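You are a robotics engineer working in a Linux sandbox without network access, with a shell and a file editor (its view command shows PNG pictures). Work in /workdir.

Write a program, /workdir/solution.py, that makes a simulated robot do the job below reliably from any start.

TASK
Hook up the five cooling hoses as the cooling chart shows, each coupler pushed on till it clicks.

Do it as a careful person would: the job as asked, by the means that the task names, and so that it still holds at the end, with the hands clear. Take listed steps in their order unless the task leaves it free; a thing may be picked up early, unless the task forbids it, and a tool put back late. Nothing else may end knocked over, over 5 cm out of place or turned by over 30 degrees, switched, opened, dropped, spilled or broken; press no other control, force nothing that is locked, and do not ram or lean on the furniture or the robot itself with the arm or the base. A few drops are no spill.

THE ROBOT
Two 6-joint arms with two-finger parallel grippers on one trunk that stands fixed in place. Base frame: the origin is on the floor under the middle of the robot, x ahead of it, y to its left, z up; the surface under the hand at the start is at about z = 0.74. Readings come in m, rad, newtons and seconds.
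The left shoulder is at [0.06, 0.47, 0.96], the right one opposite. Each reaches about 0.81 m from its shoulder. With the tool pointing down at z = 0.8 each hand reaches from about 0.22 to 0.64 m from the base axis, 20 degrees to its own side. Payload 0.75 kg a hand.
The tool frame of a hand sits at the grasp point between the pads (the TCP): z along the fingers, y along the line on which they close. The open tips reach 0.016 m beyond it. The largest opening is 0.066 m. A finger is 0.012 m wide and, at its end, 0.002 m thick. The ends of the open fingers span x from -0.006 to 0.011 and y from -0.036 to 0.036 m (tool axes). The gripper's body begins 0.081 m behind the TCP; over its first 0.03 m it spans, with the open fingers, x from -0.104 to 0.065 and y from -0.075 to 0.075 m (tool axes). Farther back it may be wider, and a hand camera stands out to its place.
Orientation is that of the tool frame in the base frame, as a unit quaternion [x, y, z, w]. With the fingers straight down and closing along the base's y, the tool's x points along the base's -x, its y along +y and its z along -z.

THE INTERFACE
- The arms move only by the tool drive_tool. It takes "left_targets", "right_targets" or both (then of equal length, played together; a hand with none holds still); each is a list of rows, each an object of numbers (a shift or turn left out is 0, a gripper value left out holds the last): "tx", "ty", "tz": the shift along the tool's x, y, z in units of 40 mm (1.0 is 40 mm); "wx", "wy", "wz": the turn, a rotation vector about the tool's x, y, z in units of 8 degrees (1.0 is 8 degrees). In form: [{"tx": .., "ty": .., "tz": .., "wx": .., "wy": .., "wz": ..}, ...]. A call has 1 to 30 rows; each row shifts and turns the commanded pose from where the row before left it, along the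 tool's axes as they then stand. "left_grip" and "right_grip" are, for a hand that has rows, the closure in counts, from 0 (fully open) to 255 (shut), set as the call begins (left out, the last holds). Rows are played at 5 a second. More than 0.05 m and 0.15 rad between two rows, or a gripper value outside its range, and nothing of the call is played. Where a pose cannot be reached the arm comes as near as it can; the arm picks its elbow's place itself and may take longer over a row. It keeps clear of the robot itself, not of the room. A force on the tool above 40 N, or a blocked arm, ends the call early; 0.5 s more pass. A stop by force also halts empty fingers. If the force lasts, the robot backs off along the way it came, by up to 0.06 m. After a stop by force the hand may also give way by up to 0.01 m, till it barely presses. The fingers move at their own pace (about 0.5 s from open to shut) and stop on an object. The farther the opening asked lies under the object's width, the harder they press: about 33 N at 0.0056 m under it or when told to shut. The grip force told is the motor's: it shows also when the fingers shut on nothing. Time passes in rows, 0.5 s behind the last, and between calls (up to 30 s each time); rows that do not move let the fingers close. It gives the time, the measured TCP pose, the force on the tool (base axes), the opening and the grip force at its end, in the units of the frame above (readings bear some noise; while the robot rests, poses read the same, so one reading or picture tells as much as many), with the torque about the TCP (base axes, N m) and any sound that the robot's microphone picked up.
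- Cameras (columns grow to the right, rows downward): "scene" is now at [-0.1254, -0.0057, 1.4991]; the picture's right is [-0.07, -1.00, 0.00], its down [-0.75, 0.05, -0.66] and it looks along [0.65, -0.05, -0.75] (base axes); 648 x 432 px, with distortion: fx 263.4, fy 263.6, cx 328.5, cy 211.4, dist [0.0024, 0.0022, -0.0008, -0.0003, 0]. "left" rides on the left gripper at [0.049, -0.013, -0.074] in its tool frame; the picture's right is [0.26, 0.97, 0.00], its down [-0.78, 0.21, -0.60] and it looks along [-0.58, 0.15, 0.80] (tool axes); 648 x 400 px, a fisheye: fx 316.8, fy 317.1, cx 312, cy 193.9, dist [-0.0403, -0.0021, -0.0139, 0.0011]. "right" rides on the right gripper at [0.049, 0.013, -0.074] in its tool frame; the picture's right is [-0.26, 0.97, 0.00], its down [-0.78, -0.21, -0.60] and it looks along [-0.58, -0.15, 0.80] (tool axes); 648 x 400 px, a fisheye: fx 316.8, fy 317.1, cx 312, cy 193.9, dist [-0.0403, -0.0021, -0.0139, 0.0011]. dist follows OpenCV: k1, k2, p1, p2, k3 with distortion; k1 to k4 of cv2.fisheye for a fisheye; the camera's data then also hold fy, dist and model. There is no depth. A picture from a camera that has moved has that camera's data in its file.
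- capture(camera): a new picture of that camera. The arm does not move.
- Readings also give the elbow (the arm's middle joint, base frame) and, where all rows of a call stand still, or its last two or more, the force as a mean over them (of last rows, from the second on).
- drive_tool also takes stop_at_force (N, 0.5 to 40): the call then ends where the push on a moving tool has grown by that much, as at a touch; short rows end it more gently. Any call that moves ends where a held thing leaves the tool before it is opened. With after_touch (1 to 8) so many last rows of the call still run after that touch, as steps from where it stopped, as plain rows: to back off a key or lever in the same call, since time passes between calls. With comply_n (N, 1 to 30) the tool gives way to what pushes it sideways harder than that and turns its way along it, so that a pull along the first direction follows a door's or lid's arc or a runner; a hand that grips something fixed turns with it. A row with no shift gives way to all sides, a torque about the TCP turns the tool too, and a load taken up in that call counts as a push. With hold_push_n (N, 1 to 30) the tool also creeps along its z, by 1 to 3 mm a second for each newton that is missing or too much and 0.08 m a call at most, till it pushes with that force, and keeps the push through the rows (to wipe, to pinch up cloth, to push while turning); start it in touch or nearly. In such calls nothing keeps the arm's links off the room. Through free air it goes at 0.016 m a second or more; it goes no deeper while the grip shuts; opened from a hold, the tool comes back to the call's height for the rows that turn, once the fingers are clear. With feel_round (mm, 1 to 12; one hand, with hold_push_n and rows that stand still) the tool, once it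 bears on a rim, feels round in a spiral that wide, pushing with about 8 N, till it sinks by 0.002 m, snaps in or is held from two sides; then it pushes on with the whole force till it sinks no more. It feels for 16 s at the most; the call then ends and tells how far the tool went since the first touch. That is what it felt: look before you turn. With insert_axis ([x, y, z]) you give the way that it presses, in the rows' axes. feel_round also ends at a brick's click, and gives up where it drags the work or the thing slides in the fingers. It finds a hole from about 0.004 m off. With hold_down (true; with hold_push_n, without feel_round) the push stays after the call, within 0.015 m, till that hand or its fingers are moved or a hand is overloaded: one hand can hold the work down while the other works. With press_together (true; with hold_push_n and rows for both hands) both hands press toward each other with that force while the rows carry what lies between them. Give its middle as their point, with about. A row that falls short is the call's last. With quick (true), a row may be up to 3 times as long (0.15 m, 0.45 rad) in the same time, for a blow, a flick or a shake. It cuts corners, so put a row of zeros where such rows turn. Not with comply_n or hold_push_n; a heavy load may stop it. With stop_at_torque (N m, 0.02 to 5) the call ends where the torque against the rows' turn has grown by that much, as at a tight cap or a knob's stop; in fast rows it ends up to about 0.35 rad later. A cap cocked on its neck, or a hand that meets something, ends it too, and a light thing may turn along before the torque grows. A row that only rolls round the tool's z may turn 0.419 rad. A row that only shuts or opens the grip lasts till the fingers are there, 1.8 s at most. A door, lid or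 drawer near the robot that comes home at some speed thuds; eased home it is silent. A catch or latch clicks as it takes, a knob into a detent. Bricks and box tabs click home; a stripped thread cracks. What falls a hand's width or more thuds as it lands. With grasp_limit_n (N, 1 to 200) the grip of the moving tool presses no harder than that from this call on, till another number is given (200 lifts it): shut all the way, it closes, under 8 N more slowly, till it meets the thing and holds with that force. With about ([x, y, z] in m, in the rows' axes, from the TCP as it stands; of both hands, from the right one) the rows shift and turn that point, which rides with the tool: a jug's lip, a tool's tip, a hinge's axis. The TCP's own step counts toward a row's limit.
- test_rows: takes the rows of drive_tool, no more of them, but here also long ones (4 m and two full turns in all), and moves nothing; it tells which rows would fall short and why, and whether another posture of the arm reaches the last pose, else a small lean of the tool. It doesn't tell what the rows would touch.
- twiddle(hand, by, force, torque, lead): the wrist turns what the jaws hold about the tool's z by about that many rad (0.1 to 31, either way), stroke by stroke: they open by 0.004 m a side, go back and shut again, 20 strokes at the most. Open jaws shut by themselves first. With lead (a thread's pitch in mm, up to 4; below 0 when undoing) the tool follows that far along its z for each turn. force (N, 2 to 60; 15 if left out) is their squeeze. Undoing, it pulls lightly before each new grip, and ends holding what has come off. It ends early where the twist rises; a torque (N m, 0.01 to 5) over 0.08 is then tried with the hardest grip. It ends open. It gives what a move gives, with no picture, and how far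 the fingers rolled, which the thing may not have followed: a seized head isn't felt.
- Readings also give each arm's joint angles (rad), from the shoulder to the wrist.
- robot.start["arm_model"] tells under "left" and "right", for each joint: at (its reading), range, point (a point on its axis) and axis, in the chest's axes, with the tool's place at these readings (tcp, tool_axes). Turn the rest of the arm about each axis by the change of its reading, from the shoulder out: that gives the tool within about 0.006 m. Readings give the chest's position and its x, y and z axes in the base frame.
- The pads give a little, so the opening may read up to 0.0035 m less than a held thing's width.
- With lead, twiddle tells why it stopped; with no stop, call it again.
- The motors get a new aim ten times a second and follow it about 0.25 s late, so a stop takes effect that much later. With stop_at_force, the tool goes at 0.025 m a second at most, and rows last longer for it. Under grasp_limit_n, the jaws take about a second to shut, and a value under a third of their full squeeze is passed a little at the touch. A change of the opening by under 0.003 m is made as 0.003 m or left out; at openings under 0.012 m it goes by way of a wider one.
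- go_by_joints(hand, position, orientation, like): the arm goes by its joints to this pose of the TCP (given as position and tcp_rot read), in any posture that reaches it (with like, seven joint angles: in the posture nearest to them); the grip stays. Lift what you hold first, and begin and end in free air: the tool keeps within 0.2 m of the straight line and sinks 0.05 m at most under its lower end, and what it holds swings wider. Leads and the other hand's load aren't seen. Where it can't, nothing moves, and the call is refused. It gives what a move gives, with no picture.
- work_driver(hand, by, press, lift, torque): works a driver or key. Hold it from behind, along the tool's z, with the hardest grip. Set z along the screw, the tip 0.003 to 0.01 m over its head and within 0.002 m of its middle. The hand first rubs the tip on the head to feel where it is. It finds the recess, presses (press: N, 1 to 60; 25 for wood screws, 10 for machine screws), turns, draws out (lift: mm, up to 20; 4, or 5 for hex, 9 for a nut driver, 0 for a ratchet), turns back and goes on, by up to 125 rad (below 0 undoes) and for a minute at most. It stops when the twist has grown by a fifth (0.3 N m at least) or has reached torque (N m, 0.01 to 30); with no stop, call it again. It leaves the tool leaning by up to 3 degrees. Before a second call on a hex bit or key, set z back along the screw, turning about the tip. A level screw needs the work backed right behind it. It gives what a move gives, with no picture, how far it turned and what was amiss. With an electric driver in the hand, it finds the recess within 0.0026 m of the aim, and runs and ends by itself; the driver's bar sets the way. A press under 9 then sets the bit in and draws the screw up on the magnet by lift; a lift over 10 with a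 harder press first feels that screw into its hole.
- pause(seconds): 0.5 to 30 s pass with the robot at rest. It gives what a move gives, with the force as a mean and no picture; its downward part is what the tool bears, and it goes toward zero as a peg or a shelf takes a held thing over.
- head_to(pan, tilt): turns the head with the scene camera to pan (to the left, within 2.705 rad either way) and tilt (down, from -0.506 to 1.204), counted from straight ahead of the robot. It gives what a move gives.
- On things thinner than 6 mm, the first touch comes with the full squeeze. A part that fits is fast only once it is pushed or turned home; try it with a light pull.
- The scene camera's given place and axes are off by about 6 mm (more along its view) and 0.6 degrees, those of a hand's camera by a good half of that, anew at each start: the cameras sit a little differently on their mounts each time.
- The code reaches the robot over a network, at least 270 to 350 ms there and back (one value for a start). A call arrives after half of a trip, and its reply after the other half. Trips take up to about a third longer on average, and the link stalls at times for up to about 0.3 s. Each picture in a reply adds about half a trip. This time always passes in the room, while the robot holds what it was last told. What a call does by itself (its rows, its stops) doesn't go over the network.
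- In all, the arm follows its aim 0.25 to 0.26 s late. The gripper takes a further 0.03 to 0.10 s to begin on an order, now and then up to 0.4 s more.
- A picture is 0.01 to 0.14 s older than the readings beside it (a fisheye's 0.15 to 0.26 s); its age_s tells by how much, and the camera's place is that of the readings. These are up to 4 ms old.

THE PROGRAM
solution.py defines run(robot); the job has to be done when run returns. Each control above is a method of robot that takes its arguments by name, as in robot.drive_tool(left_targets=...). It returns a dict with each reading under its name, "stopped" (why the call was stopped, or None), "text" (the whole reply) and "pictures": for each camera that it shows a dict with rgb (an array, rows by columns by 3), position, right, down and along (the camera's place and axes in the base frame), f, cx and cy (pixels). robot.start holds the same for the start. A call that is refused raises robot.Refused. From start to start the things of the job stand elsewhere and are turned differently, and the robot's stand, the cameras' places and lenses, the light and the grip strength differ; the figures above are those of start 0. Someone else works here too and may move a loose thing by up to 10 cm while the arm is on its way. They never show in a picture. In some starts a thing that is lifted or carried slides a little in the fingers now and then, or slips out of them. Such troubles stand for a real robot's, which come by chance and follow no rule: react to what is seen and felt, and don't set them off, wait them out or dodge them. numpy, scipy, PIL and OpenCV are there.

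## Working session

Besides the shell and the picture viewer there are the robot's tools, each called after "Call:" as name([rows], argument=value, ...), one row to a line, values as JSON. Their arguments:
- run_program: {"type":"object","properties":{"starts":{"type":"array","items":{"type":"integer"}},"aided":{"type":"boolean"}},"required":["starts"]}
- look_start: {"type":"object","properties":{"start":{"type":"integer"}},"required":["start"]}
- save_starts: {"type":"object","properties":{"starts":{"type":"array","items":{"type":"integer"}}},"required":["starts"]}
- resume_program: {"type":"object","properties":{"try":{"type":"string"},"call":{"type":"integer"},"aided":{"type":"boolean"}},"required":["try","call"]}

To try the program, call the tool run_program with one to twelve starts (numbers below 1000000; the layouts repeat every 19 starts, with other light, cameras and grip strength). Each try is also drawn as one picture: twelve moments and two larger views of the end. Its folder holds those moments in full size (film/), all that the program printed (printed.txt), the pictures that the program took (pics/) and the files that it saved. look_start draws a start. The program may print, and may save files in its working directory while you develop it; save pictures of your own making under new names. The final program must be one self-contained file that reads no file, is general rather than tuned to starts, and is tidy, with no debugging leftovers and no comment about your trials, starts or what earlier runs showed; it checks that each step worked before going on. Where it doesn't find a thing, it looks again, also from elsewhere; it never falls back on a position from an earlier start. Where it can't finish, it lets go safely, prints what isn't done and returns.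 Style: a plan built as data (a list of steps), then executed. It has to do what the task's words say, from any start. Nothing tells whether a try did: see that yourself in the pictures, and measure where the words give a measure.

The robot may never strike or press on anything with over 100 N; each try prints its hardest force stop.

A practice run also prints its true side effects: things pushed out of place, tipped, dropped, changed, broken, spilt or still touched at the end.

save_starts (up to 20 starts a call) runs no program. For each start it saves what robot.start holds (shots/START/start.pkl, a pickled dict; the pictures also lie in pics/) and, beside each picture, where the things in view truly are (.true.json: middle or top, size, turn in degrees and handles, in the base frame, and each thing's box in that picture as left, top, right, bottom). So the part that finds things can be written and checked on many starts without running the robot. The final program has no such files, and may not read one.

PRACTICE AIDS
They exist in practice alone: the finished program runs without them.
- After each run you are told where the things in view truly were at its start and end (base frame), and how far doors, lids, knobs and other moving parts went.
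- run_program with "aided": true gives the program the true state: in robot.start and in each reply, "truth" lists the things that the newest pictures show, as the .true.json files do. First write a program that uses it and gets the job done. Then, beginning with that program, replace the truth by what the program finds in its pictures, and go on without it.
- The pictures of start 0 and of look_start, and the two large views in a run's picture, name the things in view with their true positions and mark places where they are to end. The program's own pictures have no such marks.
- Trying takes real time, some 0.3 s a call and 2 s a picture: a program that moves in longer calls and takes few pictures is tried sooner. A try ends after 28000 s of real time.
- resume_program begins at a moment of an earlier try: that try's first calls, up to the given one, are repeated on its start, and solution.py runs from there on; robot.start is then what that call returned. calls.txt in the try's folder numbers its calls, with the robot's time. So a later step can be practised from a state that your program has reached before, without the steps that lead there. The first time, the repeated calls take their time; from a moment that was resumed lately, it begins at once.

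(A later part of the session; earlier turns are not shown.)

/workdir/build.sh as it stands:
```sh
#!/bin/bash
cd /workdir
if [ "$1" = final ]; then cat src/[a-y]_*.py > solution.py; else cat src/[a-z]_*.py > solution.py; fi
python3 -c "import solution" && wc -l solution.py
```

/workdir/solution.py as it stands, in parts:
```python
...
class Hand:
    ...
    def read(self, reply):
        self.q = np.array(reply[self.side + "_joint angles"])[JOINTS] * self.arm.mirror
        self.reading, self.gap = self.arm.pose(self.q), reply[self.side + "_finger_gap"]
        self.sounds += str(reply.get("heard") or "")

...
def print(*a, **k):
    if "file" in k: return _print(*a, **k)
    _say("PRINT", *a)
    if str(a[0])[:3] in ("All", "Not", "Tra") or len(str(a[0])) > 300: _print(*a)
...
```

```bash
cd /workdir && cat src/i_job.py
```

```text
# ----------------------------------------------------------------------- job

HEAD_POSES = ((0, 0.9), (0.25, 0.8), (-0.25, 0.8), (0, 1.05))
MOST_MOVES = 60
BANKS = ("AB", "123", "456", "CD")      # ports that one near view takes in
PLAY = 0.0013                           # how far short of its seat a coupler that is home may seem to stand
LOOKS = ((0, 0, 0), (0, 0, -5), (-10, 4, 0), (-20, -4, 12))     # mm from the usual place for a near look at a nipple
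AIMS = ((0, -1), (0, -1), (0, -3), (0, 1), (2, -1), (-2, -1))   # mm to the side of a nipple and over it


def rocking(force, size):
    """Pushes, as forces along a nipple, to its side and up, that rock a coupler which binds."""
    return [(force, aside * size, up * size) for aside, up in ((0, -1), (0, 1), (1, 0), (-1, 0))]


ENTERING = [(force, 0, 0) for force in (6, 9, 12, 15)] + rocking(10, 4) + rocking(14, 7)
SEATING = [(force, 0, 0) for force in (12, 15, 18, 20, 22)] + rocking(20, 4) + rocking(23, 7) + [(25, 0, 0)]


class Pusher:
    """A hand that works the coupler it holds along a nipple; root and axes are what it aims at."""

    def __init__(self, hand, root, axes):
        self.hand, self.root, self.axes = hand, root, axes

    def at(self, along):
        return self.hand.grasp.tool(self.root + self.axes[:, 0] * along, self.axes)

    def depth(self):
        return (self.hand.load[0] - self.root) @ self.axes[:, 0]

    def astray(self):
        return np.linalg.norm(np.cross(self.hand.load[0] - self.root, self.axes[:, 0])) > 0.008

    def clicked(self):
        return self.hand.sounds.rfind("snap") > self.hand.sounds.rfind("pop")

    def push(self, force, aside=0, up=0):
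        ahead = min(self.depth() + 0.002 * np.sign(force), SEATED + 0.012)
        return self.hand.press(self.at(ahead), frame(heading(self.axes[:, 0])) @ [force, aside, up])

    def work(self, pushes, done):
        """Pushes till done() holds; after an overload it goes on more gently, after a second one it stops."""
        most = np.inf
        for force, aside, up in pushes:
            free = self.push(min(force, most), aside, up)
            if done() or self.astray() or (not free and most < np.inf):
                break
            most = most if free else force - 3
        return done()

    def touch(self):
        self.hand.sounds = ""
        for force in (0.1, 2, 4):
            self.push(force)

    def ease(self):
        self.push(6)
        self.push(0)

    def seat(self, pushes):
        """Pushes on a coupler that is on the nipple already; one that its catch still holds gives no click."""
        self.touch()
        self.work(pushes, self.clicked)
        self.ease()

    def put_on(self):
        """Brings the coupler to the nipple and pushes it on. Tells whether it clicked; if not, it is drawn off."""
        for before in (0.015, 0.011, 0.007, 0.003):
            self.hand.move(self.at(TOUCH - before), step=0.004, learn=0.6)
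        self.hand.move(self.at(TOUCH + 0.001), step=0.003)
        self.touch()
        first = self.depth()
        entered = self.work(ENTERING, lambda: self.clicked() or self.depth() > first + 0.0025) and not self.astray()
        if entered and not self.clicked():
            self.work(SEATING, self.clicked)
        self.ease()
        if self.clicked():
            return True
        for pull in (2, 5, 8, 12):
            self.push(-pull)
            if self.depth() < TOUCH + 0.001:
                break
        self.hand.move(self.at(TOUCH - 0.015), step=0.005)
        return False


class Job:
    def __init__(self, robot):
        self.robot = robot
        self.hands = [Hand(robot, side) for side in SIDES]
        self.rig = self.chart = self.head = self.eye = None
        self.hemmed = None      # a coupler whose ferrule the fingers have just failed to get at
        self.failures = []      # (hand, the port or the coupler's place, pitch)
        self.sightings = []     # couplers that looked different from near by, since anything was last moved
        self.shifts = []        # for each time that a hose was laid down, how many ports were taken

    # -------------------------------------------------------------- looking

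    def stand_clear(self, but=None):
        for hand in self.hands:
            if hand is not but:
                hand.park()

    def scene(self, head):
        self.stand_clear()
        if head != self.head:
            self.head = head
            self.robot.head_to(pan=head[0], tilt=head[1])
        view = View(self.robot.capture(camera="scene")["pictures"]["scene"])
        if self.eye:
            view.camera = view.camera.at(self.eye.place, self.eye.axes).carried(view.camera.place, view.camera.axes)
        return view

    def further_views(self):
        """Views of the table: from the head, turned other ways, then from above through the hands."""
        yield from map(self.scene, HEAD_POSES[1:])
        for across, hand in itertools.product((0.12, 0.38), self.hands):
            self.stand_clear()
            hand.jump(np.array([self.rig.place[0] - 0.23, across * SIDES[hand.side], TABLE + 0.24]), leaning(-0.25))
            yield hand.look()

    def near_views(self, ports):
        """Views down on some neighbouring ports through the hands, from the easiest places first."""
        rig, across, options = self.rig, np.mean([PORTS[port] for port in ports]), []
        for pitch, aside, hand in itertools.product((0.35, 0.5, 0.17), (0, 0.04), self.hands):
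            place = rig.point([-0.015 - 0.13 * pitch, across + aside * SIDES[hand.side], PORT_HEIGHT + 0.08])
            pose = place, rig.axes @ leaning(pitch)
            options.append((hand.strain([pose]), hand, pose))
        for strain, hand, pose in sorted(options, key=lambda option: option[0])[:4]:
            if strain < np.inf:
                self.stand_clear(hand)
                hand.closure = OPEN
                hand.move((pose[0] + 0.02 * Z, pose[1]), pose)
                view = hand.look()
                if hand.sight(view, rig, FAR_DRIFT):
                    yield view

    def couplers_on(self, ports, colours):
        """The couplers that show from near by on some neighbouring ports."""
        found = dict.fromkeys(ports)
        for view in self.near_views(ports):
            found = {port: found[port] or self.rig.coupler_on(view, port, colours[port]) for port in ports}
            if all(found.values()):
                break
        return {port: coupler for port, coupler in found.items() if coupler}

    def unseated(self, view):
        """A port and its coupler that stands short of its seat, if there is one.

        It looks from near by at the ports whose couplers the scene view misses, and at all once all are taken.
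        A port that shows no coupler either way counts as open again.
        """
        rig, colours = self.rig, dict(self.rig.taken)
        missing = rig.missing(view)
        doubtful = missing if self.todo() else colours
        rig.taken = {port: colour for port, colour in colours.items() if port not in missing}
        found = {}
        for bank in BANKS:
            if ports := [port for port in bank if port in doubtful]:
                found.update(self.couplers_on(ports, colours))
        rig.taken.update({port: coupler.colour for port, coupler in found.items()})
        return next(((port, c) for port, c in found.items() if rig.local(c.place)[0] < SEATED - PLAY), None)

    def read_chart(self):
        for view in map(self.scene, HEAD_POSES):
            self.rig = find_rig(view)
            self.chart = self.rig and read_chart(view, self.rig)
            if self.chart:
                self.eye = align_scene(view, self.rig)
                return
        raise Trouble("the mould and its chart weren't found")

    def calibrate(self, hand):
        """Finds how far the hand truly is from where it is read."""
        hand.find_mount()
        hand.grip(OPEN)
        for across, back, up in ((0.14, 0.09, 0.05), (0.18, 0.12, 0.07), (0.1, 0.1, 0.04)):
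            pose = self.rig.point([-back, across * SIDES[hand.side], PORT_HEIGHT + up]), self.rig.axes @ leaning(0.5)
            hand.move((pose[0] + 0.04 * Z, pose[1]), pose)
            if hand.sight(hand.look(), self.rig, FAR_DRIFT):
                return hand.park()
        raise Trouble(f"the {hand.side} camera doesn't show the mould")

    def inspect(self):
        """Checks by sight that each hose of the chart runs from the one of its ports to the other."""
        unseen = {(a, b) for _, a, b in self.chart}
        for view in map(self.scene, HEAD_POSES):
            unseen -= {tuple(hose.ports) for hose in Planner(self, view).hoses if hose.doubt < 0.5}
            if not unseen:
                return
        raise Trouble("no hose shows between " + ", ".join(f"{a} and {b}" for a, b in sorted(unseen)))

    # ------------------------------------------------------------- handling

    def recognise(self, view, coupler):
        """A coupler that lies on the table or on a hose, as a hand's view shows it."""
        def off(c):
            return np.linalg.norm(c.place - coupler.place)

        def fitted(c):
            return fit_coupler(view, c, (0.01, 0.006, 0.006, 0.15, 0.1), WIDE_SEARCH, ((0, 0), (-0.007, 0)))

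        self.rig.hide_in(view)
        fits = []
        for level in (LYING, LYING + 0.013):
            seen = TableMap(view, coupler.place - 0.08, coupler.place + 0.08, level).couplers(COLOURS * 3)
            for c in [fitted(c) for c in seen + [coupler] if off(c) < 0.03]:
                colour = ring_colour(view, c)
                fits += [c] if colour == c.colour else [c, fitted(replace(c, colour=colour))]
            found = max((c for c in fits if c.score > 0.5 and off(c) < 0.03),
                        key=lambda c: c.score - 10 * off(c), default=None)
            if found and found.score > 0.7:
                break
        if not found:
            raise Trouble("the coupler isn't where it lay")
        if found.colour != coupler.colour or abs(wrap(found.yaw - coupler.yaw)) > 0.5:
            self.sightings.append(found)
            raise Trouble("the coupler looks different from near by")
        return found

    def home_in(self, hand, coupler, pitch):
        """Brings the fingers near a lying coupler with two looks. Gives the coupler as it lies."""
        far = grasp_poses(coupler, pitch)[0]
        hand.closure, self.hemmed = AJAR, None
        hand.move((far[0] + 0.07 * Z, far[1]), far, step=0.035)
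        return self.close_in(hand, self.recognise(hand.look(), coupler), pitch)

    def close_in(self, hand, coupler, pitch, roll=0.0):
        """Brings the fingers just over a coupler and looks again. Gives the coupler as it shows from there."""
        hand.closure = NARROW
        hand.move(grasp_poses(coupler, pitch, roll)[1], step=0.015, learn=0.5)
        coupler = fit_coupler(hand.look(), coupler, (0.003, 0.003, 0.003, 0.05, 0.08), WIDE_SEARCH)
        if coupler.score < 0.45:
            raise Trouble("the coupler has moved")
        return coupler

    def pick(self, hand, coupler, pitch, others):
        """Takes a lying coupler by its ferrule, draws it clear of the points others and raises it.

        A hose that hangs over the ferrule would be tugged off its port, and a fingertip that rests on another
        coupler may wedge in that as it shuts. So taking it from such places is left for a last resort.
        """
        last_resort = len(failed_at(self.failures, coupler)) > 1
        self.failures.append((hand, coupler.place, pitch))
        coupler = self.home_in(hand, coupler, pitch)
        if covered(coupler, others) and not last_resort:
            self.hemmed = coupler
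            raise Trouble("a hose hangs over the coupler")
        slanted = pitch + np.clip(coupler.rise, -0.15, 0.15)
        if hand.strain(grasp_poses(coupler, slanted)[1:]) < 2:
            pitch = slanted
        _, near, (place, axes) = grasp_poses(coupler, pitch)
        back = -frame(coupler.yaw)[:, 0]
        hand.closure, self.sightings = SLIT, []
        hand.move((place + 0.3 * (near[0] - place), axes), step=0.01, learn=0.7)
        for behind in (0, 0.003):
            if not hand.sink((place + behind * back, axes)) and not last_resort:
                self.hemmed = coupler
                hand.move(near, step=0.01)
                raise Trouble("something lies in the fingers' way")
            hand.grip(SHUT)
            if hand.holds():
                break
            hand.grip(NARROW)
        else:
            raise Trouble("the fingers didn't close on the ferrule")
        hand.grasp = Grasp(coupler, pitch)
        from_rig = 0.025 * ramp(self.rig.local(coupler.point(MOUTH))[0], -0.045, -0.02)
        out = place + back * (0.042 if crossed(coupler, others, (0, MOUTH), 0.016) else 0.006 + from_rig)
        hand.move((out + 0.006 * Z, axes), (np.r_[out[:2], CARRY + 0.015], axes), step=0.012)
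        self.failures.pop()

    def shift(self, hand, coupler, pitch, hold, by):
        """Takes a lying coupler by another hold than its ferrule and sets it down a little way off."""
        place, axes = grasp_poses(hold.on(self.home_in(hand, coupler, pitch)), pitch)[2]
        hand.move((hand.pose[0] + 0.02 * Z, axes), (place + 0.048 * Z, axes), (place + 0.018 * Z, axes),
                  step=0.01, learn=0.7)
        if not hand.sink((place, axes)):
            hand.move((place + 0.028 * Z, axes), step=0.01)
            raise Trouble("something lies in the fingers' way")
        hand.grip(PINCH)
        way = ((0, hold.lift), (1, hold.lift), (1, 0.003))
        hand.move(*[(place + t * by + up * Z, axes) for t, up in way], step=0.01)
        self.sightings = []
        self.let_go(hand)

    def lift(self, hand, hose):
        """Raises the held end till the hose hangs clear of the others."""
        middle = np.mean([c.place for c in hose.loose] + [hose.path.mean(0)], axis=0)
        inward = unit((hand.arm.shoulder - middle) * [1, 1, 0])
        options = [hanging(hand, hand.grasp, middle + inward * d) for d in np.arange(0, 0.2, 0.025)]
        _, place, axes = min(enumerate(options), key=lambda option: option[1][0] + 0.3 * option[0])[1]
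        hand.move(hand.grasp.tool(place + 0.07 * Z, axes), step=0.018)

    def let_down(self, hand, landing, end):
        """Sets the hanging end down on its spot and lays the hose out till the held end is at end."""
        _, place, axes = hanging(hand, hand.grasp, landing.place)
        hand.move(hand.grasp.tool(place + 0.07 * Z, axes), step=0.014)
        self.robot.pause(seconds=1)
        turning = turn_of(self.rig.axes @ axes.T)
        way = [(place + (end - place) * [t, t ** 1.5, t] - X * 0.12 * t * (1 - t), turn(turning * t) @ axes)
               for t in np.linspace(0, 1, 5)]
        hand.move(*[hand.grasp.tool(*pose) for pose in way], step=0.015)

    def put_down(self, hand, spot):
        hand.move(hand.grasp.tool(np.r_[spot.place[:2], CARRY], spot.axes), step=0.015, learn=0.7)
        hand.move(hand.grasp.tool(spot.place + 0.006 * Z, spot.axes), step=0.012)
        self.shifts.append(len(self.rig.taken))
        self.let_go(hand)

    def let_go(self, hand):
        """Opens a little to back out among other things, then fully, so that nothing stays between the fingers."""
        hand.grasp = None
        hand.grip(NARROW)
        place, axes = hand.pose
        away = place + 0.02 * Z - 0.015 * axes[:, 2]
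        hand.move((away, axes), step=0.015)
        hand.grip(OPEN)
        hand.move((away + 0.04 * Z - 0.02 * axes[:, 2], axes), step=0.015)

    def plug(self, hand, port):
        """Lines the held coupler up with a nipple by sight and pushes it on; a miss is tried again a little aside."""
        rig, grasp = self.rig, hand.grasp
        far, near, _ = port_places(rig, port)
        self.failures.append((hand, port, grasp.pitch))

        def axes():
            strain, roll = port_roll(hand, grasp, rig, port)
            if strain == np.inf:
                raise Trouble("the coupler sits too askew in the fingers")
            return rig.axes @ frame(0, 0, roll)

        def seen_from(place, step, drift):
            hand.move(grasp.tool(place, axes()), step=step, learn=0.5)
            view = hand.look()
            return all([hand.see_held(view), hand.sight(view, rig, drift)])

        seen_from(far, 0.015, FAR_DRIFT)
        for aside, up in AIMS:
            if not any(seen_from(near + rig.axes @ offset / 1000, 0.012, NEAR_DRIFT) for offset in LOOKS):
                raise Trouble(f"the camera doesn't show the coupler before port {port}")
            if Pusher(hand, rig.port(port) + rig.axes @ [0, aside, up] / 1000, axes()).put_on():
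                rig.taken[port] = grasp.coupler.colour
                self.failures.pop()
                return self.let_go(hand)
        raise Trouble(f"the coupler doesn't go onto port {port}")

    def press_home(self, hand, port, coupler, pitch):
        """Takes a coupler that stands short of its seat by the ferrule and pushes it home; gently, if that may do."""
        nearly = self.rig.local(coupler.place)[0] > SEATED - 0.003 and not failed_on(self.failures, port)
        self.failures.append((hand, port, pitch))
        roll = port_roll(hand, Grasp(coupler, pitch), self.rig, port)[1]
        far = grasp_poses(coupler, pitch, roll)[0]
        hand.closure = AJAR
        hand.move((far[0] + 0.04 * Z, far[1]), far, learn=0.5)
        hand.sight(hand.look(), self.rig, FAR_DRIFT)
        coupler = self.close_in(hand, coupler, pitch, roll)
        _, near, (place, axes) = grasp_poses(coupler, pitch, roll)
        hand.move((place + 0.3 * (near[0] - place), axes), step=0.01, learn=0.7)
        if not hand.sink((place, axes)):
            raise Trouble("something lies in the fingers' way")
        hand.grip(SHUT)
        if not hand.holds():
            raise Trouble("the fingers didn't close on the ferrule")
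        hand.grasp = Grasp(coupler, pitch)
        Pusher(hand, self.rig.port(port), self.rig.axes @ frame(0, 0, roll)).seat(SEATING[:3] if nearly else SEATING)
        self.let_go(hand)

    def lower(self, hand):
        """Brings whatever the hand still holds down to the table, clear of the rig."""
        hand.grip(SHUT)
        if hand.gap > 0.004:
            place, axes = hand.load
            place[0] = min(place[0], self.rig.place[0] - 0.09)
            poses = [hand.grasp.tool(np.r_[place[:2], z], frame(heading(axes[:, 0])))
                     for z in (min(place[2], CARRY + 0.1), LYING + 0.012)]
            hand.grasp = None
            hand.move(*poses, step=0.012)

    # ---------------------------------------------------------------- plan

    def execute(self, steps):
        """Does a list of (step, arguments). Tells whether all went well; trouble is printed and ends the list."""
        try:
            for step, *arguments in steps:
                getattr(self, step)(*arguments)
        except (Trouble, ValueError, self.robot.Refused) as trouble:
            print(f"{step}: {trouble}")
            return False
        return True

    def release(self, hand):
        """Lets go safely after trouble."""
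        if hand.grasp:
            self.execute([("lower", hand)])
        self.execute([("let_go", hand)])

    def todo(self):
        return [(a, b) for _, a, b in self.chart if a not in self.rig.taken or b not in self.rig.taken]

    def choose(self, views):
        """The next move by the first view that shows one. Failing that, another hose is begun."""
        planners = []
        for view in views:
            planners.append(Planner(self, view))
            move = planners[-1].next_move()
            if move.hand:
                return move
        return planners[0].begin()

    def hook_up(self):
        """Looks and moves, over and over, till every port shows its coupler fully home."""
        for _ in range(MOST_MOVES):
            view = self.scene(HEAD_POSES[0])
            if unseated := self.unseated(view):
                if len(failed_on(self.failures, unseated[0])) > 3:
                    del self.rig.taken[unseated[0]]
                    raise Trouble(f"the coupler on port {unseated[0]} doesn't go home")
                move = Planner(self, view).reseating(*unseated)
            elif self.todo():
                move = self.choose(itertools.chain([view], self.further_views()))
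            else:
                return
            self.stand_clear()
            if not move.hand:
                raise Trouble("no way was found to go on")
            if not self.execute([(step, move.hand, *arguments) for step, *arguments in move.steps]):
                self.release(move.hand)
        raise Trouble("too many moves went wrong")


def run(robot):
    job = Job(robot)
    plan = [("read_chart",), *[("calibrate", hand) for hand in job.hands], ("hook_up",), ("inspect",)]
    done = job.execute(plan)
    job.execute([("stand_clear",)])
    if done:
        print("All five hoses are hooked up as the chart shows.")
    elif not job.chart:
        print("Not done: no hose is hooked up.")
    else:
        print("Not done:", ", ".join(f"{a}-{b}" for a, b in job.todo()) or "the check by sight")
```

```bash
cd /workdir && ./build.sh final && cp solution.py final_v9.py && rm -rf src_v9 && cp -r src src_v9 && python3 - <<'E'
import ast,re,collections
src=open('solution.py').read()
t=ast.parse(src)
words=collections.Counter(re.findall(r'[A-Za-z_]\w*',src))
defs=[]
for n in ast.walk(t):
    if isinstance(n,(ast.FunctionDef,ast.ClassDef)): defs.append(n.name)
    if isinstance(n,ast.Name) and isinstance(n.ctx,ast.Store): defs.append(n.id)
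    if isinstance(n,ast.Attribute) and isinstance(n.ctx,ast.Store): defs.append(n.attr)
    if isinstance(n,ast.alias): defs.append(n.asname or n.name)
print("once only:",sorted({d for d in defs if words[d]<2}))
print("max line",max(map(len,src.splitlines())))
print(re.findall(r'.*\b(?:open\(|pickle|truth|debug|dbg|TODO).*',src))
E
grep -n "print(" solution.py
```

```text
1936 solution.py
once only: []
max line 120
[]
1882:            print(f"{step}: {trouble}")
1932:        print("All five hoses are hooked up as the chart shows.")
1934:        print("Not done: no hose is hooked up.")
1936:        print("Not done:", ", ".join(f"{a}-{b}" for a, b in job.todo()) or "the check by sight")
```

Call:
run_program(starts=[169,170,173,174,175,176,177,178,179,180,181,182], aided=false)

```text
start 169: the program ran to its end; ended at 871 s after 443 calls; force stops 1, the hardest at 40 N; side effects: none; picture: runs/056_start169/film.png
truly, at the start (base frame, m): blue hose middle [0.385, 0.279, 0.746]; blue hose coupler middle [0.508, 0.308, 0.75], turned -102.0 degrees; blue hose coupler middle [0.486, 0.203, 0.75], turned -102.0 degrees; blue hose middle [0.38, -0.157, 0.746]; blue hose coupler middle [0.459, -0.057, 0.75], turned -63.0 degrees; blue hose coupler middle [0.506, -0.154, 0.75], turned -64.0 degrees; black hose middle [0.307, -0.414, 0.746]; black hose coupler middle [0.425, -0.369, 0.75], turned -94.0 degrees; black hose coupler middle [0.417, -0.477, 0.75], turned -94.0 degrees; red hose middle [0.299, 0.069, 0.746]; red hose coupler middle [0.42, 0.104, 0.75], turned -99.0 degrees; red hose coupler middle [0.403, -0.003, 0.75], turned -99.0 degrees; red hose middle [0.28, -0.191, 0.749]; red hose coupler middle [0.398, -0.138, 0.751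], turned -88.0 degrees; red hose coupler middle [0.391, -0.239, 0.75], turned -87.0 degrees
truly, at the end (base frame, m): blue hose middle [0.412, 0.076, 0.775]; blue hose coupler middle [0.526, 0.125, 0.785], turned -89.0 degrees; blue hose coupler middle [0.526, 0.025, 0.785], turned -91.0 degrees; blue hose middle [0.426, 0.05, 0.771]; blue hose coupler middle [0.526, 0.175, 0.785], turned -89.0 degrees; blue hose coupler middle [0.526, -0.075, 0.785], turned -91.0 degrees; black hose middle [0.416, -0.099, 0.764]; black hose coupler middle [0.526, -0.025, 0.785], turned -90.0 degrees; black hose coupler middle [0.526, -0.175, 0.785], turned -90.0 degrees; red hose middle [0.425, -0.25, 0.775]; red hose coupler middle [0.526, -0.125, 0.785], turned -90.0 degrees; red hose coupler middle [0.526, -0.375, 0.785], turned -90.0 degrees; red hose middle [0.414, -0.274, 0.766]; red hose coupler middle [0.526, -0.225, 0.785], turned -89.0 degrees; red hose coupler middle [0.526, -0.325, 0.786], turned -90.0 degrees
pick: something lies in the fingers' way
All five hoses are hooked up as the chart shows.

start 170: the program ran to its end; ended at 913 s after 457 calls; force stops 0; side effects: none; picture: runs/056_start170/film.png
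truly, at the start (base frame, m): blue hose middle [0.289, 0.358, 0.746]; blue hose coupler middle [0.416, 0.363, 0.75], turned -113.0 degrees; blue hose coupler middle [0.373, 0.263, 0.75], turned -113.0 degrees; blue hose middle [0.306, -0.082, 0.746]; blue hose coupler middle [0.429, -0.035, 0.75], turned -92.0 degrees; blue hose coupler middle [0.411, -0.143, 0.75], turned -90.0 degrees; black hose middle [0.288, -0.342, 0.746]; black hose coupler middle [0.389, -0.267, 0.75], turned -79.0 degrees; black hose coupler middle [0.411, -0.373, 0.75], turned -79.0 degrees; red hose middle [0.305, 0.082, 0.746]; red hose coupler middle [0.385, 0.18, 0.75], turned -65.0 degrees; red hose coupler middle [0.431, 0.082, 0.75], turned -65.0 degrees; red hose middle [0.294, -0.064, 0.749]; red hose coupler middle [0.395, 0.004, 0.75], turned -81.0 degrees; red hose coupler middle [0.416, -0.084, 0.75], turned -75.0 degrees
truly, at the end (base frame, m): blue hose middle [0.376, 0.15, 0.771]; blue hose coupler middle [0.476, 0.275, 0.785], turned -89.0 degrees; blue hose coupler middle [0.476, 0.025, 0.785], turned -91.0 degrees; blue hose middle [0.362, 0.178, 0.774]; blue hose coupler middle [0.476, 0.225, 0.785], turned -91.0 degrees; blue hose coupler middle [0.476, 0.125, 0.785], turned -91.0 degrees; black hose middle [0.366, 0.0, 0.764]; black hose coupler middle [0.476, 0.075, 0.785], turned -90.0 degrees; black hose coupler middle [0.476, -0.075, 0.785], turned -90.0 degrees; red hose middle [0.364, -0.175, 0.765]; red hose coupler middle [0.476, -0.125, 0.785], turned -90.0 degrees; red hose coupler middle [0.476, -0.225, 0.785], turned -90.0 degrees; red hose middle [0.375, -0.15, 0.775]; red hose coupler middle [0.476, -0.025, 0.786], turned -89.0 degrees; red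 hose coupler middle [0.476, -0.275, 0.785], turned -90.0 degrees
All five hoses are hooked up as the chart shows.

start 173: the program ran to its end; ended at 865 s after 436 calls; force stops 1, the hardest at 40 N; side effects: none; picture: runs/056_start173/film.png
truly, at the start (base frame, m): blue hose middle [0.323, 0.318, 0.746]; blue hose coupler middle [0.449, 0.319, 0.75], turned -115.0 degrees; blue hose coupler middle [0.404, 0.221, 0.75], turned -115.0 degrees; blue hose middle [0.327, -0.02, 0.749]; blue hose coupler middle [0.446, -0.014, 0.75], turned -113.0 degrees; blue hose coupler middle [0.427, -0.09, 0.75], turned -102.0 degrees; black hose middle [0.337, -0.364, 0.746]; black hose coupler middle [0.458, -0.33, 0.75], turned -99.0 degrees; black hose coupler middle [0.44, -0.436, 0.75], turned -99.0 degrees; red hose middle [0.358, -0.006, 0.746]; red hose coupler middle [0.466, 0.058, 0.75], turned -84.0 degrees; red hose coupler middle [0.477, -0.049, 0.75], turned -84.0 degrees; red hose middle [0.378, -0.179, 0.746]; red hose coupler middle [0.504, -0.173, 0.75], turned -113.0 degrees; red hose coupler middle [0.463, -0.272, 0.75], turned -113.0 degrees
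truly, at the end (base frame, m): blue hose middle [0.426, 0.099, 0.772]; blue hose coupler middle [0.526, 0.225, 0.785], turned -88.0 degrees; blue hose coupler middle [0.526, -0.025, 0.785], turned -90.0 degrees; blue hose middle [0.412, 0.128, 0.775]; blue hose coupler middle [0.526, 0.175, 0.785], turned -90.0 degrees; blue hose coupler middle [0.526, 0.075, 0.785], turned -91.0 degrees; black hose middle [0.416, -0.049, 0.765]; black hose coupler middle [0.526, 0.025, 0.785], turned -90.0 degrees; black hose coupler middle [0.526, -0.125, 0.785], turned -90.0 degrees; red hose middle [0.413, -0.225, 0.767]; red hose coupler middle [0.526, -0.175, 0.785], turned -89.0 degrees; red hose coupler middle [0.526, -0.275, 0.785], turned -90.0 degrees; red hose middle [0.425, -0.2, 0.776]; red hose coupler middle [0.526, -0.075, 0.785], turned -89.0 degrees; red hose coupler middle [0.526, -0.325, 0.786], turned -91.0 degrees
All five hoses are hooked up as the chart shows.

start 174: the program ran to its end; ended at 855 s after 438 calls; force stops 0; side effects: none; picture: runs/056_start174/film.png
truly, at the start (base frame, m): blue hose middle [0.273, 0.393, 0.746]; blue hose coupler middle [0.398, 0.378, 0.75], turned -122.0 degrees; blue hose coupler middle [0.341, 0.286, 0.75], turned -122.0 degrees; blue hose middle [0.329, -0.01, 0.746]; blue hose coupler middle [0.422, 0.06, 0.75], turned -85.0 degrees; blue hose coupler middle [0.461, -0.051, 0.75], turned -88.0 degrees; black hose middle [0.329, -0.363, 0.746]; black hose coupler middle [0.448, -0.32, 0.75], turned -95.0 degrees; black hose coupler middle [0.438, -0.427, 0.75], turned -95.0 degrees; red hose middle [0.259, 0.203, 0.746]; red hose coupler middle [0.385, 0.211, 0.75], turned -112.0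 degrees; red hose coupler middle [0.345, 0.111, 0.75], turned -112.0 degrees; red hose middle [0.322, -0.012, 0.752]; red hose coupler middle [0.454, 0.002, 0.75], turned -107.0 degrees; red hose coupler middle [0.407, -0.1, 0.75], turned -107.0 degrees
truly, at the end (base frame, m): blue hose middle [0.362, 0.178, 0.774]; blue hose coupler middle [0.476, 0.226, 0.786], turned -91.0 degrees; blue hose coupler middle [0.476, 0.125, 0.786], turned -91.0 degrees; blue hose middle [0.376, 0.149, 0.771]; blue hose coupler middle [0.476, 0.275, 0.785], turned -89.0 degrees; blue hose coupler middle [0.476, 0.026, 0.785], turned -91.0 degrees; black hose middle [0.366, 0.001, 0.764]; black hose coupler middle [0.476, 0.075, 0.785], turned -91.0 degrees; black hose coupler middle [0.476, -0.075, 0.785], turned -90.0 degrees; red hose middle [0.376, -0.15, 0.775]; red hose coupler middle [0.476, -0.025, 0.785], turned -90.0 degrees; red hose coupler middle [0.476, -0.275, 0.785], turned -90.0 degrees; red hose middle [0.364, -0.174, 0.765]; red hose coupler middle [0.476, -0.125, 0.785], turned -90.0 degrees; red hose coupler middle [0.476, -0.225, 0.785], turned -90.0 degrees
All five hoses are hooked up as the chart shows.

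start 175: the program ran to its end; ended at 907 s after 449 calls; force stops 0; side effects: none; picture: runs/056_start175/film.png
truly, at the start (base frame, m): blue hose middle [0.307, 0.284, 0.746]; blue hose coupler middle [0.385, 0.383, 0.75], turned -63.0 degrees; blue hose coupler middle [0.434, 0.287, 0.75], turned -63.0 degrees; blue hose middle [0.293, -0.093, 0.749]; blue hose coupler middle [0.403, -0.033, 0.75], turned -86.0 degrees; blue hose coupler middle [0.411, -0.14, 0.75], turned -87.0 degrees; black hose middle [0.333, -0.359, 0.746]; black hose coupler middle [0.437, -0.287, 0.75], turned -81.0 degrees; black hose coupler middle [0.454, -0.394, 0.75], turned -81.0 degrees; red hose middle [0.304, 0.089, 0.746]; red hose coupler middle [0.389, 0.183, 0.75], turned -67.0 degrees; red hose coupler middle [0.431, 0.083, 0.75], turned -67.0 degrees; red hose middle [0.307, -0.165, 0.746]; red hose coupler middle [0.409, -0.09, 0.75], turned -79.0 degrees; red hose coupler middle [0.429, -0.196, 0.75], turned -79.0 degrees; cooling chart middle [0.772, -0.073, 0.873], turned -91.0 degrees
truly, at the end (base frame, m): blue hose middle [0.376, 0.149, 0.77]; blue hose coupler middle [0.476, 0.275, 0.785], turned -90.0 degrees; blue hose coupler middle [0.476, 0.025, 0.785], turned -91.0 degrees; blue hose middle [0.362, 0.178, 0.773]; blue hose coupler middle [0.476, 0.225, 0.785], turned -90.0 degrees; blue hose coupler middle [0.476, 0.125, 0.785], turned -91.0 degrees; black hose middle [0.365, 0.0, 0.767]; black hose coupler middle [0.476, 0.075, 0.785], turned -91.0 degrees; black hose coupler middle [0.475, -0.075, 0.785], turned -89.0 degrees; red hose middle [0.363, -0.177, 0.77]; red hose coupler middle [0.475, -0.125, 0.786],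 turned -89.0 degrees; red hose coupler middle [0.476, -0.225, 0.785], turned -90.0 degrees; red hose middle [0.377, -0.148, 0.765]; red hose coupler middle [0.476, -0.025, 0.785], turned -89.0 degrees; red hose coupler middle [0.475, -0.274, 0.785], turned -92.0 degrees
pick: the coupler slipped or caught on something
All five hoses are hooked up as the chart shows.

start 176: the program ran to its end; ended at 875 s after 442 calls; force stops 0; side effects: none; picture: runs/056_start176/film.png
truly, at the start (base frame, m): blue hose middle [0.411, 0.326, 0.746]; blue hose coupler middle [0.537, 0.307, 0.75], turned -124.0 degrees; blue hose coupler middle [0.477, 0.217, 0.75], turned -124.0 degrees; blue hose middle [0.37, -0.109, 0.746]; blue hose coupler middle [0.497, -0.093, 0.75], turned -109.0 degrees; blue hose coupler middle [0.461, -0.195, 0.75], turned -107.0 degrees; black hose middle [0.283, -0.32, 0.746]; black hose coupler middle [0.408, -0.303, 0.75], turned -107.0 degrees; black hose coupler middle [0.376, -0.406, 0.75], turned -107.0 degrees; red hose middle [0.313, 0.094, 0.746]; red hose coupler middle [0.423, 0.157, 0.75], turned -86.0 degrees; red hose coupler middle [0.431, 0.049, 0.75], turned -86.0 degrees; red hose middle [0.322, -0.174, 0.749]; red hose coupler middle [0.445, -0.143, 0.75], turned -101.0 degrees; red hose coupler middle [0.423, -0.249, 0.75], turned -102.0 degrees
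truly, at the end (base frame, m): blue hose middle [0.425, 0.1, 0.776]; blue hose coupler middle [0.526, 0.225, 0.785], turned -90.0 degrees; blue hose coupler middle [0.526, -0.025, 0.785], turned -90.0 degrees; blue hose middle [0.414, 0.124, 0.765]; blue hose coupler middle [0.526, 0.175, 0.785], turned -90.0 degrees; blue hose coupler middle [0.526, 0.075, 0.785], turned -90.0 degrees; black hose middle [0.415, -0.05, 0.766]; black hose coupler middle [0.526, 0.025, 0.785], turned -90.0 degrees; black hose coupler middle [0.525, -0.125, 0.785], turned -90.0 degrees; red hose middle [0.414, -0.225, 0.764]; red hose coupler middle [0.526, -0.175, 0.785], turned -90.0 degrees; red hose coupler middle [0.526, -0.275, 0.785], turned -90.0 degrees; red hose middle [0.425, -0.2, 0.776]; red hose coupler middle [0.526, -0.075, 0.786], turned -89.0 degrees; red hose coupler middle [0.526, -0.325, 0.785], turned -90.0 degrees
All five hoses are hooked up as the chart shows.

start 177: the program ran to its end; ended at 958 s after 466 calls; force stops 1, the hardest at 40 N; side effects: none; picture: runs/056_start177/film.png
truly, at the start (base frame, m): blue hose middle [0.263, 0.192, 0.749]; blue hose coupler middle [0.375, 0.247, 0.75], turned -87.0 degrees; blue hose coupler middle [0.38, 0.154, 0.751], turned -84.0 degrees; blue hose middle [0.357, -0.083, 0.75]; blue hose coupler middle [0.447, 0.001, 0.75], turned -75.0 degrees; blue hose coupler middle [0.486, -0.1, 0.75], turned -74.0 degrees; black hose middle [0.365, -0.392, 0.746]; black hose coupler middle [0.458, -0.305, 0.75], turned -72.0 degrees; black hose coupler middle [0.491, -0.408, 0.75], turned -72.0 degrees; red hose middle [0.359, 0.175, 0.746]; red hose coupler middle [0.483, 0.204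, 0.75], turned -102.0 degrees; red hose coupler middle [0.459, 0.099, 0.75], turned -100.0 degrees; red hose middle [0.368, -0.093, 0.746]; red hose coupler middle [0.494, -0.046, 0.75], turned -91.0 degrees; red hose coupler middle [0.468, -0.16, 0.75], turned -93.0 degrees
truly, at the end (base frame, m): blue hose middle [0.412, 0.123, 0.77]; blue hose coupler middle [0.526, 0.175, 0.785], turned -90.0 degrees; blue hose coupler middle [0.526, 0.075, 0.785], turned -90.0 degrees; blue hose middle [0.426, 0.098, 0.768]; blue hose coupler middle [0.525, 0.224, 0.784], turned -88.0 degrees; blue hose coupler middle [0.526, -0.025, 0.785], turned -91.0 degrees; black hose middle [0.416, -0.049, 0.764]; black hose coupler middle [0.526, 0.025, 0.785], turned -90.0 degrees; black hose coupler middle [0.526, -0.125, 0.785], turned -90.0 degrees; red hose middle [0.425, -0.2, 0.775]; red hose coupler middle [0.526, -0.075, 0.785], turned -90.0 degrees; red hose coupler middle [0.526, -0.325, 0.785], turned -90.0 degrees; red hose middle [0.414, -0.225, 0.764]; red hose coupler middle [0.526, -0.175, 0.785], turned -90.0 degrees; red hose coupler middle [0.526, -0.275, 0.785], turned -89.0 degrees
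pick: the coupler looks different from near by
All five hoses are hooked up as the chart shows.

start 178: the program ran to its end; ended at 886 s after 436 calls; force stops 0; side effects: none; picture: runs/056_start178/film.png
truly, at the start (base frame, m): blue hose middle [0.433, 0.334, 0.746]; blue hose coupler middle [0.559, 0.329, 0.75], turned -117.0 degrees; blue hose coupler middle [0.509, 0.233, 0.75], turned -117.0 degrees; blue hose middle [0.396, -0.18, 0.746]; blue hose coupler middle [0.513, -0.133, 0.75], turned -94.0 degrees; blue hose coupler middle [0.507, -0.241, 0.75], turned -94.0 degrees; black hose middle [0.328, -0.327, 0.746]; black hose coupler middle [0.433, -0.257, 0.75], turned -82.0 degrees; black hose coupler middle [0.449, -0.364, 0.75], turned -82.0 degrees; red hose middle [0.375, 0.0, 0.746]; red hose coupler middle [0.449, 0.102, 0.75], turned -61.0 degrees; red hose coupler middle [0.501, 0.007, 0.75], turned -61.0 degrees; red hose middle [0.286, -0.141, 0.749]; red hose coupler middle [0.398, -0.106, 0.75], turned -102.0 degrees; red hose coupler middle [0.4, -0.2, 0.751], turned -95.0 degrees
truly, at the end (base frame, m): blue hose middle [0.413, 0.076, 0.768]; blue hose coupler middle [0.526, 0.125, 0.785], turned -91.0 degrees; blue hose coupler middle [0.526, 0.025, 0.785], turned -90.0 degrees; blue hose middle [0.428, 0.05, 0.764]; blue hose coupler middle [0.526, 0.175, 0.785], turned -90.0 degrees; blue hose coupler middle [0.526, -0.075, 0.785], turned -91.0 degrees; black hose middle [0.416, -0.099, 0.765]; black hose coupler middle [0.526, -0.025, 0.785], turned -90.0 degrees; black hose coupler middle [0.526, -0.175, 0.785], turned -90.0 degrees; red hose middle [0.412, -0.277, 0.773]; red hose coupler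 middle [0.525, -0.225, 0.786], turned -89.0 degrees; red hose coupler middle [0.526, -0.325, 0.785], turned -90.0 degrees; red hose middle [0.426, -0.249, 0.769]; red hose coupler middle [0.526, -0.125, 0.785], turned -89.0 degrees; red hose coupler middle [0.526, -0.375, 0.785], turned -91.0 degrees
All five hoses are hooked up as the chart shows.

start 179: the program ran to its end; ended at 1079 s after 497 calls; force stops 0; side effects: none; picture: runs/056_start179/film.png
truly, at the start (base frame, m): blue hose middle [0.4, 0.4, 0.746]; blue hose coupler middle [0.516, 0.453, 0.75], turned -91.0 degrees; blue hose coupler middle [0.514, 0.345, 0.75], turned -91.0 degrees; blue hose middle [0.398, 0.052, 0.746]; blue hose coupler middle [0.51, 0.112, 0.75], turned -87.0 degrees; blue hose coupler middle [0.515, 0.004, 0.75], turned -87.0 degrees; black hose middle [0.38, -0.164, 0.746]; black hose coupler middle [0.498, -0.112, 0.75], turned -90.0 degrees; black hose coupler middle [0.491, -0.219, 0.75], turned -91.0 degrees; red hose middle [0.377, 0.231, 0.746]; red hose coupler middle [0.49, 0.288, 0.75], turned -89.0 degrees; red hose coupler middle [0.492, 0.18, 0.75], turned -89.0 degrees; red hose middle [0.372, -0.151, 0.749]; red hose coupler middle [0.453, -0.061, 0.75], turned -69.0 degrees; red hose coupler middle [0.503, -0.155, 0.75], turned -70.0 degrees
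truly, at the end (base frame, m): blue hose middle [0.426, 0.199, 0.771]; blue hose coupler middle [0.526, 0.324, 0.785], turned -88.0 degrees; blue hose coupler middle [0.526, 0.075, 0.785], turned -91.0 degrees; blue hose middle [0.412, 0.226, 0.774]; blue hose coupler middle [0.526, 0.275, 0.785], turned -90.0 degrees; blue hose coupler middle [0.525, 0.175, 0.786], turned -90.0 degrees; black hose middle [0.416, 0.049, 0.765]; black hose coupler middle [0.526, 0.125, 0.785], turned -90.0 degrees; black hose coupler middle [0.526, -0.025, 0.785], turned -90.0 degrees; red hose middle [0.426, -0.097, 0.773]; red hose coupler middle [0.526, 0.025, 0.785], turned -90.0 degrees; red hose coupler middle [0.526, -0.225, 0.785], turned -92.0 degrees; red hose middle [0.412, -0.128, 0.776]; red hose coupler middle [0.526, -0.075, 0.785], turned -90.0 degrees; red hose coupler middle [0.526, -0.175, 0.785], turned -89.0 degrees
All five hoses are hooked up as the chart shows.

start 180: the program ran to its end; ended at 878 s after 440 calls; force stops 0; side effects: none; picture: runs/056_start180/film.png
truly, at the start (base frame, m): blue hose middle [0.364, 0.36, 0.746]; blue hose coupler middle [0.488, 0.384, 0.75], turned -104.0 degrees; blue hose coupler middle [0.462, 0.28, 0.75], turned -104.0 degrees; blue hose middle [0.291, -0.135, 0.749]; blue hose coupler middle [0.409, -0.102, 0.75], turned -100.0 degrees; blue hose coupler middle [0.4, -0.201, 0.75], turned -98.0 degrees; black hose middle [0.306, -0.37, 0.746]; black hose coupler middle [0.431, -0.354, 0.75], turned -108.0 degrees; black hose coupler middle [0.398, -0.457, 0.75], turned -108.0 degrees; red hose middle [0.326, 0.107, 0.746]; red hose coupler middle [0.435, 0.17, 0.75], turned -85.0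 degrees; red hose coupler middle [0.444, 0.063, 0.75], turned -85.0 degrees; red hose middle [0.274, -0.198, 0.746]; red hose coupler middle [0.392, -0.154, 0.75], turned -95.0 degrees; red hose coupler middle [0.383, -0.262, 0.75], turned -95.0 degrees
truly, at the end (base frame, m): blue hose middle [0.362, 0.127, 0.775]; blue hose coupler middle [0.476, 0.175, 0.786], turned -90.0 degrees; blue hose coupler middle [0.476, 0.075, 0.785], turned -90.0 degrees; blue hose middle [0.376, 0.099, 0.772]; blue hose coupler middle [0.476, 0.225, 0.785], turned -88.0 degrees; blue hose coupler middle [0.475, -0.025, 0.785], turned -91.0 degrees; black hose middle [0.365, -0.051, 0.767]; black hose coupler middle [0.476, 0.025, 0.785], turned -91.0 degrees; black hose coupler middle [0.476, -0.125, 0.785], turned -90.0 degrees; red hose middle [0.363, -0.226, 0.771]; red hose coupler middle [0.476, -0.175, 0.785], turned -90.0 degrees; red hose coupler middle [0.476, -0.275, 0.786], turned -89.0 degrees; red hose middle [0.377, -0.199, 0.767]; red hose coupler middle [0.476, -0.075, 0.785], turned -89.0 degrees; red hose coupler middle [0.476, -0.324, 0.785], turned -91.0 degrees
All five hoses are hooked up as the chart shows.

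start 181: the program ran to its end; ended at 1129 s after 547 calls; force stops 1, the hardest at 40 N; side effects: none; picture: runs/056_start181/film.png
truly, at the start (base frame, m): blue hose middle [0.347, 0.234, 0.746]; blue hose coupler middle [0.452, 0.305, 0.75], turned -81.0 degrees; blue hose coupler middle [0.468, 0.198, 0.75], turned -81.0 degrees; blue hose middle [0.399, 0.044, 0.746]; blue hose coupler middle [0.514, 0.097, 0.75], turned -91.0 degrees; blue hose coupler middle [0.512, -0.012, 0.75], turned -91.0 degrees; black hose middle [0.443, -0.319, 0.746]; black hose coupler middle [0.565, -0.289, 0.75], turned -102.0 degrees; black hose coupler middle [0.544, -0.395, 0.75], turned -101.0 degrees; red hose middle [0.273, 0.096, 0.749]; red hose coupler middle [0.369, 0.166, 0.75], turned -83.0 degrees; red hose coupler middle [0.401, 0.069, 0.751], turned -80.0 degrees; red hose middle [0.378, -0.124, 0.746]; red hose coupler middle [0.494, -0.075, 0.75], turned -92.0 degrees; red hose coupler middle [0.49, -0.183, 0.75], turned -92.0 degrees
truly, at the end (base frame, m): blue hose middle [0.426, 0.2, 0.772]; blue hose coupler middle [0.526, 0.325, 0.785], turned -89.0 degrees; blue hose coupler middle [0.526, 0.076, 0.785], turned -91.0 degrees; blue hose middle [0.412, 0.227, 0.775]; blue hose coupler middle [0.526, 0.275, 0.786], turned -91.0 degrees; blue hose coupler middle [0.526, 0.175, 0.786], turned -90.0 degrees; black hose middle [0.416, 0.051, 0.764]; black hose coupler middle [0.526, 0.125, 0.785], turned -90.0 degrees; black hose coupler middle [0.526, -0.025, 0.785], turned -90.0 degrees; red hose middle [0.412, -0.126, 0.774]; red hose coupler middle [0.526, -0.075, 0.786], turned -90.0 degrees; red hose coupler middle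 [0.526, -0.175, 0.785], turned -90.0 degrees; red hose middle [0.426, -0.098, 0.77]; red hose coupler middle [0.526, 0.025, 0.785], turned -89.0 degrees; red hose coupler middle [0.526, -0.224, 0.785], turned -91.0 degrees
All five hoses are hooked up as the chart shows.

start 182: the program ran to its end; ended at 1066 s after 518 calls; force stops 0; side effects: none; picture: runs/056_start182/film.png
truly, at the start (base frame, m): blue hose middle [0.325, 0.357, 0.746]; blue hose coupler middle [0.425, 0.435, 0.75], turned -77.0 degrees; blue hose coupler middle [0.449, 0.329, 0.75], turned -77.0 degrees; blue hose middle [0.339, 0.056, 0.746]; blue hose coupler middle [0.456, 0.104, 0.75], turned -93.0 degrees; blue hose coupler middle [0.45, -0.004, 0.75], turned -93.0 degrees; black hose middle [0.349, -0.321, 0.746]; black hose coupler middle [0.439, -0.233, 0.75], turned -71.0 degrees; black hose coupler middle [0.474, -0.335, 0.75], turned -71.0 degrees; red hose middle [0.36, 0.184, 0.746]; red hose coupler middle [0.466, 0.254, 0.75], turned -82.0 degrees; red hose coupler middle [0.481, 0.147, 0.75], turned -82.0 degrees; red hose middle [0.305, -0.073, 0.746]; red hose coupler middle [0.43, -0.054, 0.75], turned -106.0 degrees; red hose coupler middle [0.4, -0.157, 0.75], turned -106.0 degrees
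truly, at the end (base frame, m): blue hose middle [0.426, 0.2, 0.77]; blue hose coupler middle [0.526, 0.325, 0.785], turned -89.0 degrees; blue hose coupler middle [0.526, 0.076, 0.785], turned -91.0 degrees; blue hose middle [0.412, 0.228, 0.773]; blue hose coupler middle [0.526, 0.275, 0.785], turned -91.0 degrees; blue hose coupler middle [0.526, 0.175, 0.786], turned -91.0 degrees; black hose middle [0.416, 0.051, 0.763]; black hose coupler middle [0.526, 0.125, 0.785], turned -90.0 degrees; black hose coupler middle [0.526, -0.025, 0.785], turned -90.0 degrees; red hose middle [0.426, -0.099, 0.771]; red hose coupler middle [0.526, 0.025, 0.785], turned -89.0 degrees; red hose coupler middle [0.526, -0.225, 0.785], turned -90.0 degrees; red hose middle [0.412, -0.126, 0.775]; red hose coupler middle [0.526, -0.075, 0.785], turned -90.0 degrees; red hose coupler middle [0.526, -0.175, 0.786], turned -90.0 degrees
All five hoses are hooked up as the chart shows.
```

```bash
cd /workdir && ls runs/056_start169 runs/056_start169/film && head -5 runs/056_start169/calls.txt | cut -c1-300; for d in runs/056_start*; do echo "$d: $(grep -ciE 'thud' $d/calls.txt) thud-lines, $(grep -ciE 'snap' $d/calls.txt) snap-lines | $(cat $d/printed.txt | tr '\n' ';')"; done; cmp solution.py final_v9.py && echo same
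```

```text
runs/056_start169:
calls.txt
film
film.png
pics
printed.txt
solution.py

runs/056_start169/film:
00_0s.png
01_38s.png
02_84s.png
03_133s.png
04_209s.png
05_288s.png
06_397s.png
07_500s.png
08_564s.png
09_684s.png
10_783s.png
11_871s.png
1 2.4 s go_by_joints
2 4.1 s go_by_joints
3 5.7 s head_to
4 6.0 s capture
5 10.3 s go_by_joints
runs/056_start169: 0 thud-lines, 0 snap-lines | pick: something lies in the fingers' way;All five hoses are hooked up as the chart shows.;
runs/056_start170: 0 thud-lines, 0 snap-lines | All five hoses are hooked up as the chart shows.;
runs/056_start173: 0 thud-lines, 0 snap-lines | All five hoses are hooked up as the chart shows.;
runs/056_start174: 0 thud-lines, 0 snap-lines | All five hoses are hooked up as the chart shows.;
runs/056_start175: 0 thud-lines, 0 snap-lines | pick: the coupler slipped or caught on something;All five hoses are hooked up as the chart shows.;
runs/056_start176: 0 thud-lines, 0 snap-lines | All five hoses are hooked up as the chart shows.;
runs/056_start177: 0 thud-lines, 0 snap-lines | pick: the coupler looks different from near by;All five hoses are hooked up as the chart shows.;
runs/056_start178: 0 thud-lines, 0 snap-lines | All five hoses are hooked up as the chart shows.;
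runs/056_start179: 0 thud-lines, 0 snap-lines | All five hoses are hooked up as the chart shows.;
runs/056_start180: 0 thud-lines, 0 snap-lines | All five hoses are hooked up as the chart shows.;
runs/056_start181: 0 thud-lines, 0 snap-lines | All five hoses are hooked up as the chart shows.;
runs/056_start182: 0 thud-lines, 0 snap-lines | All five hoses are hooked up as the chart shows.;
same
```

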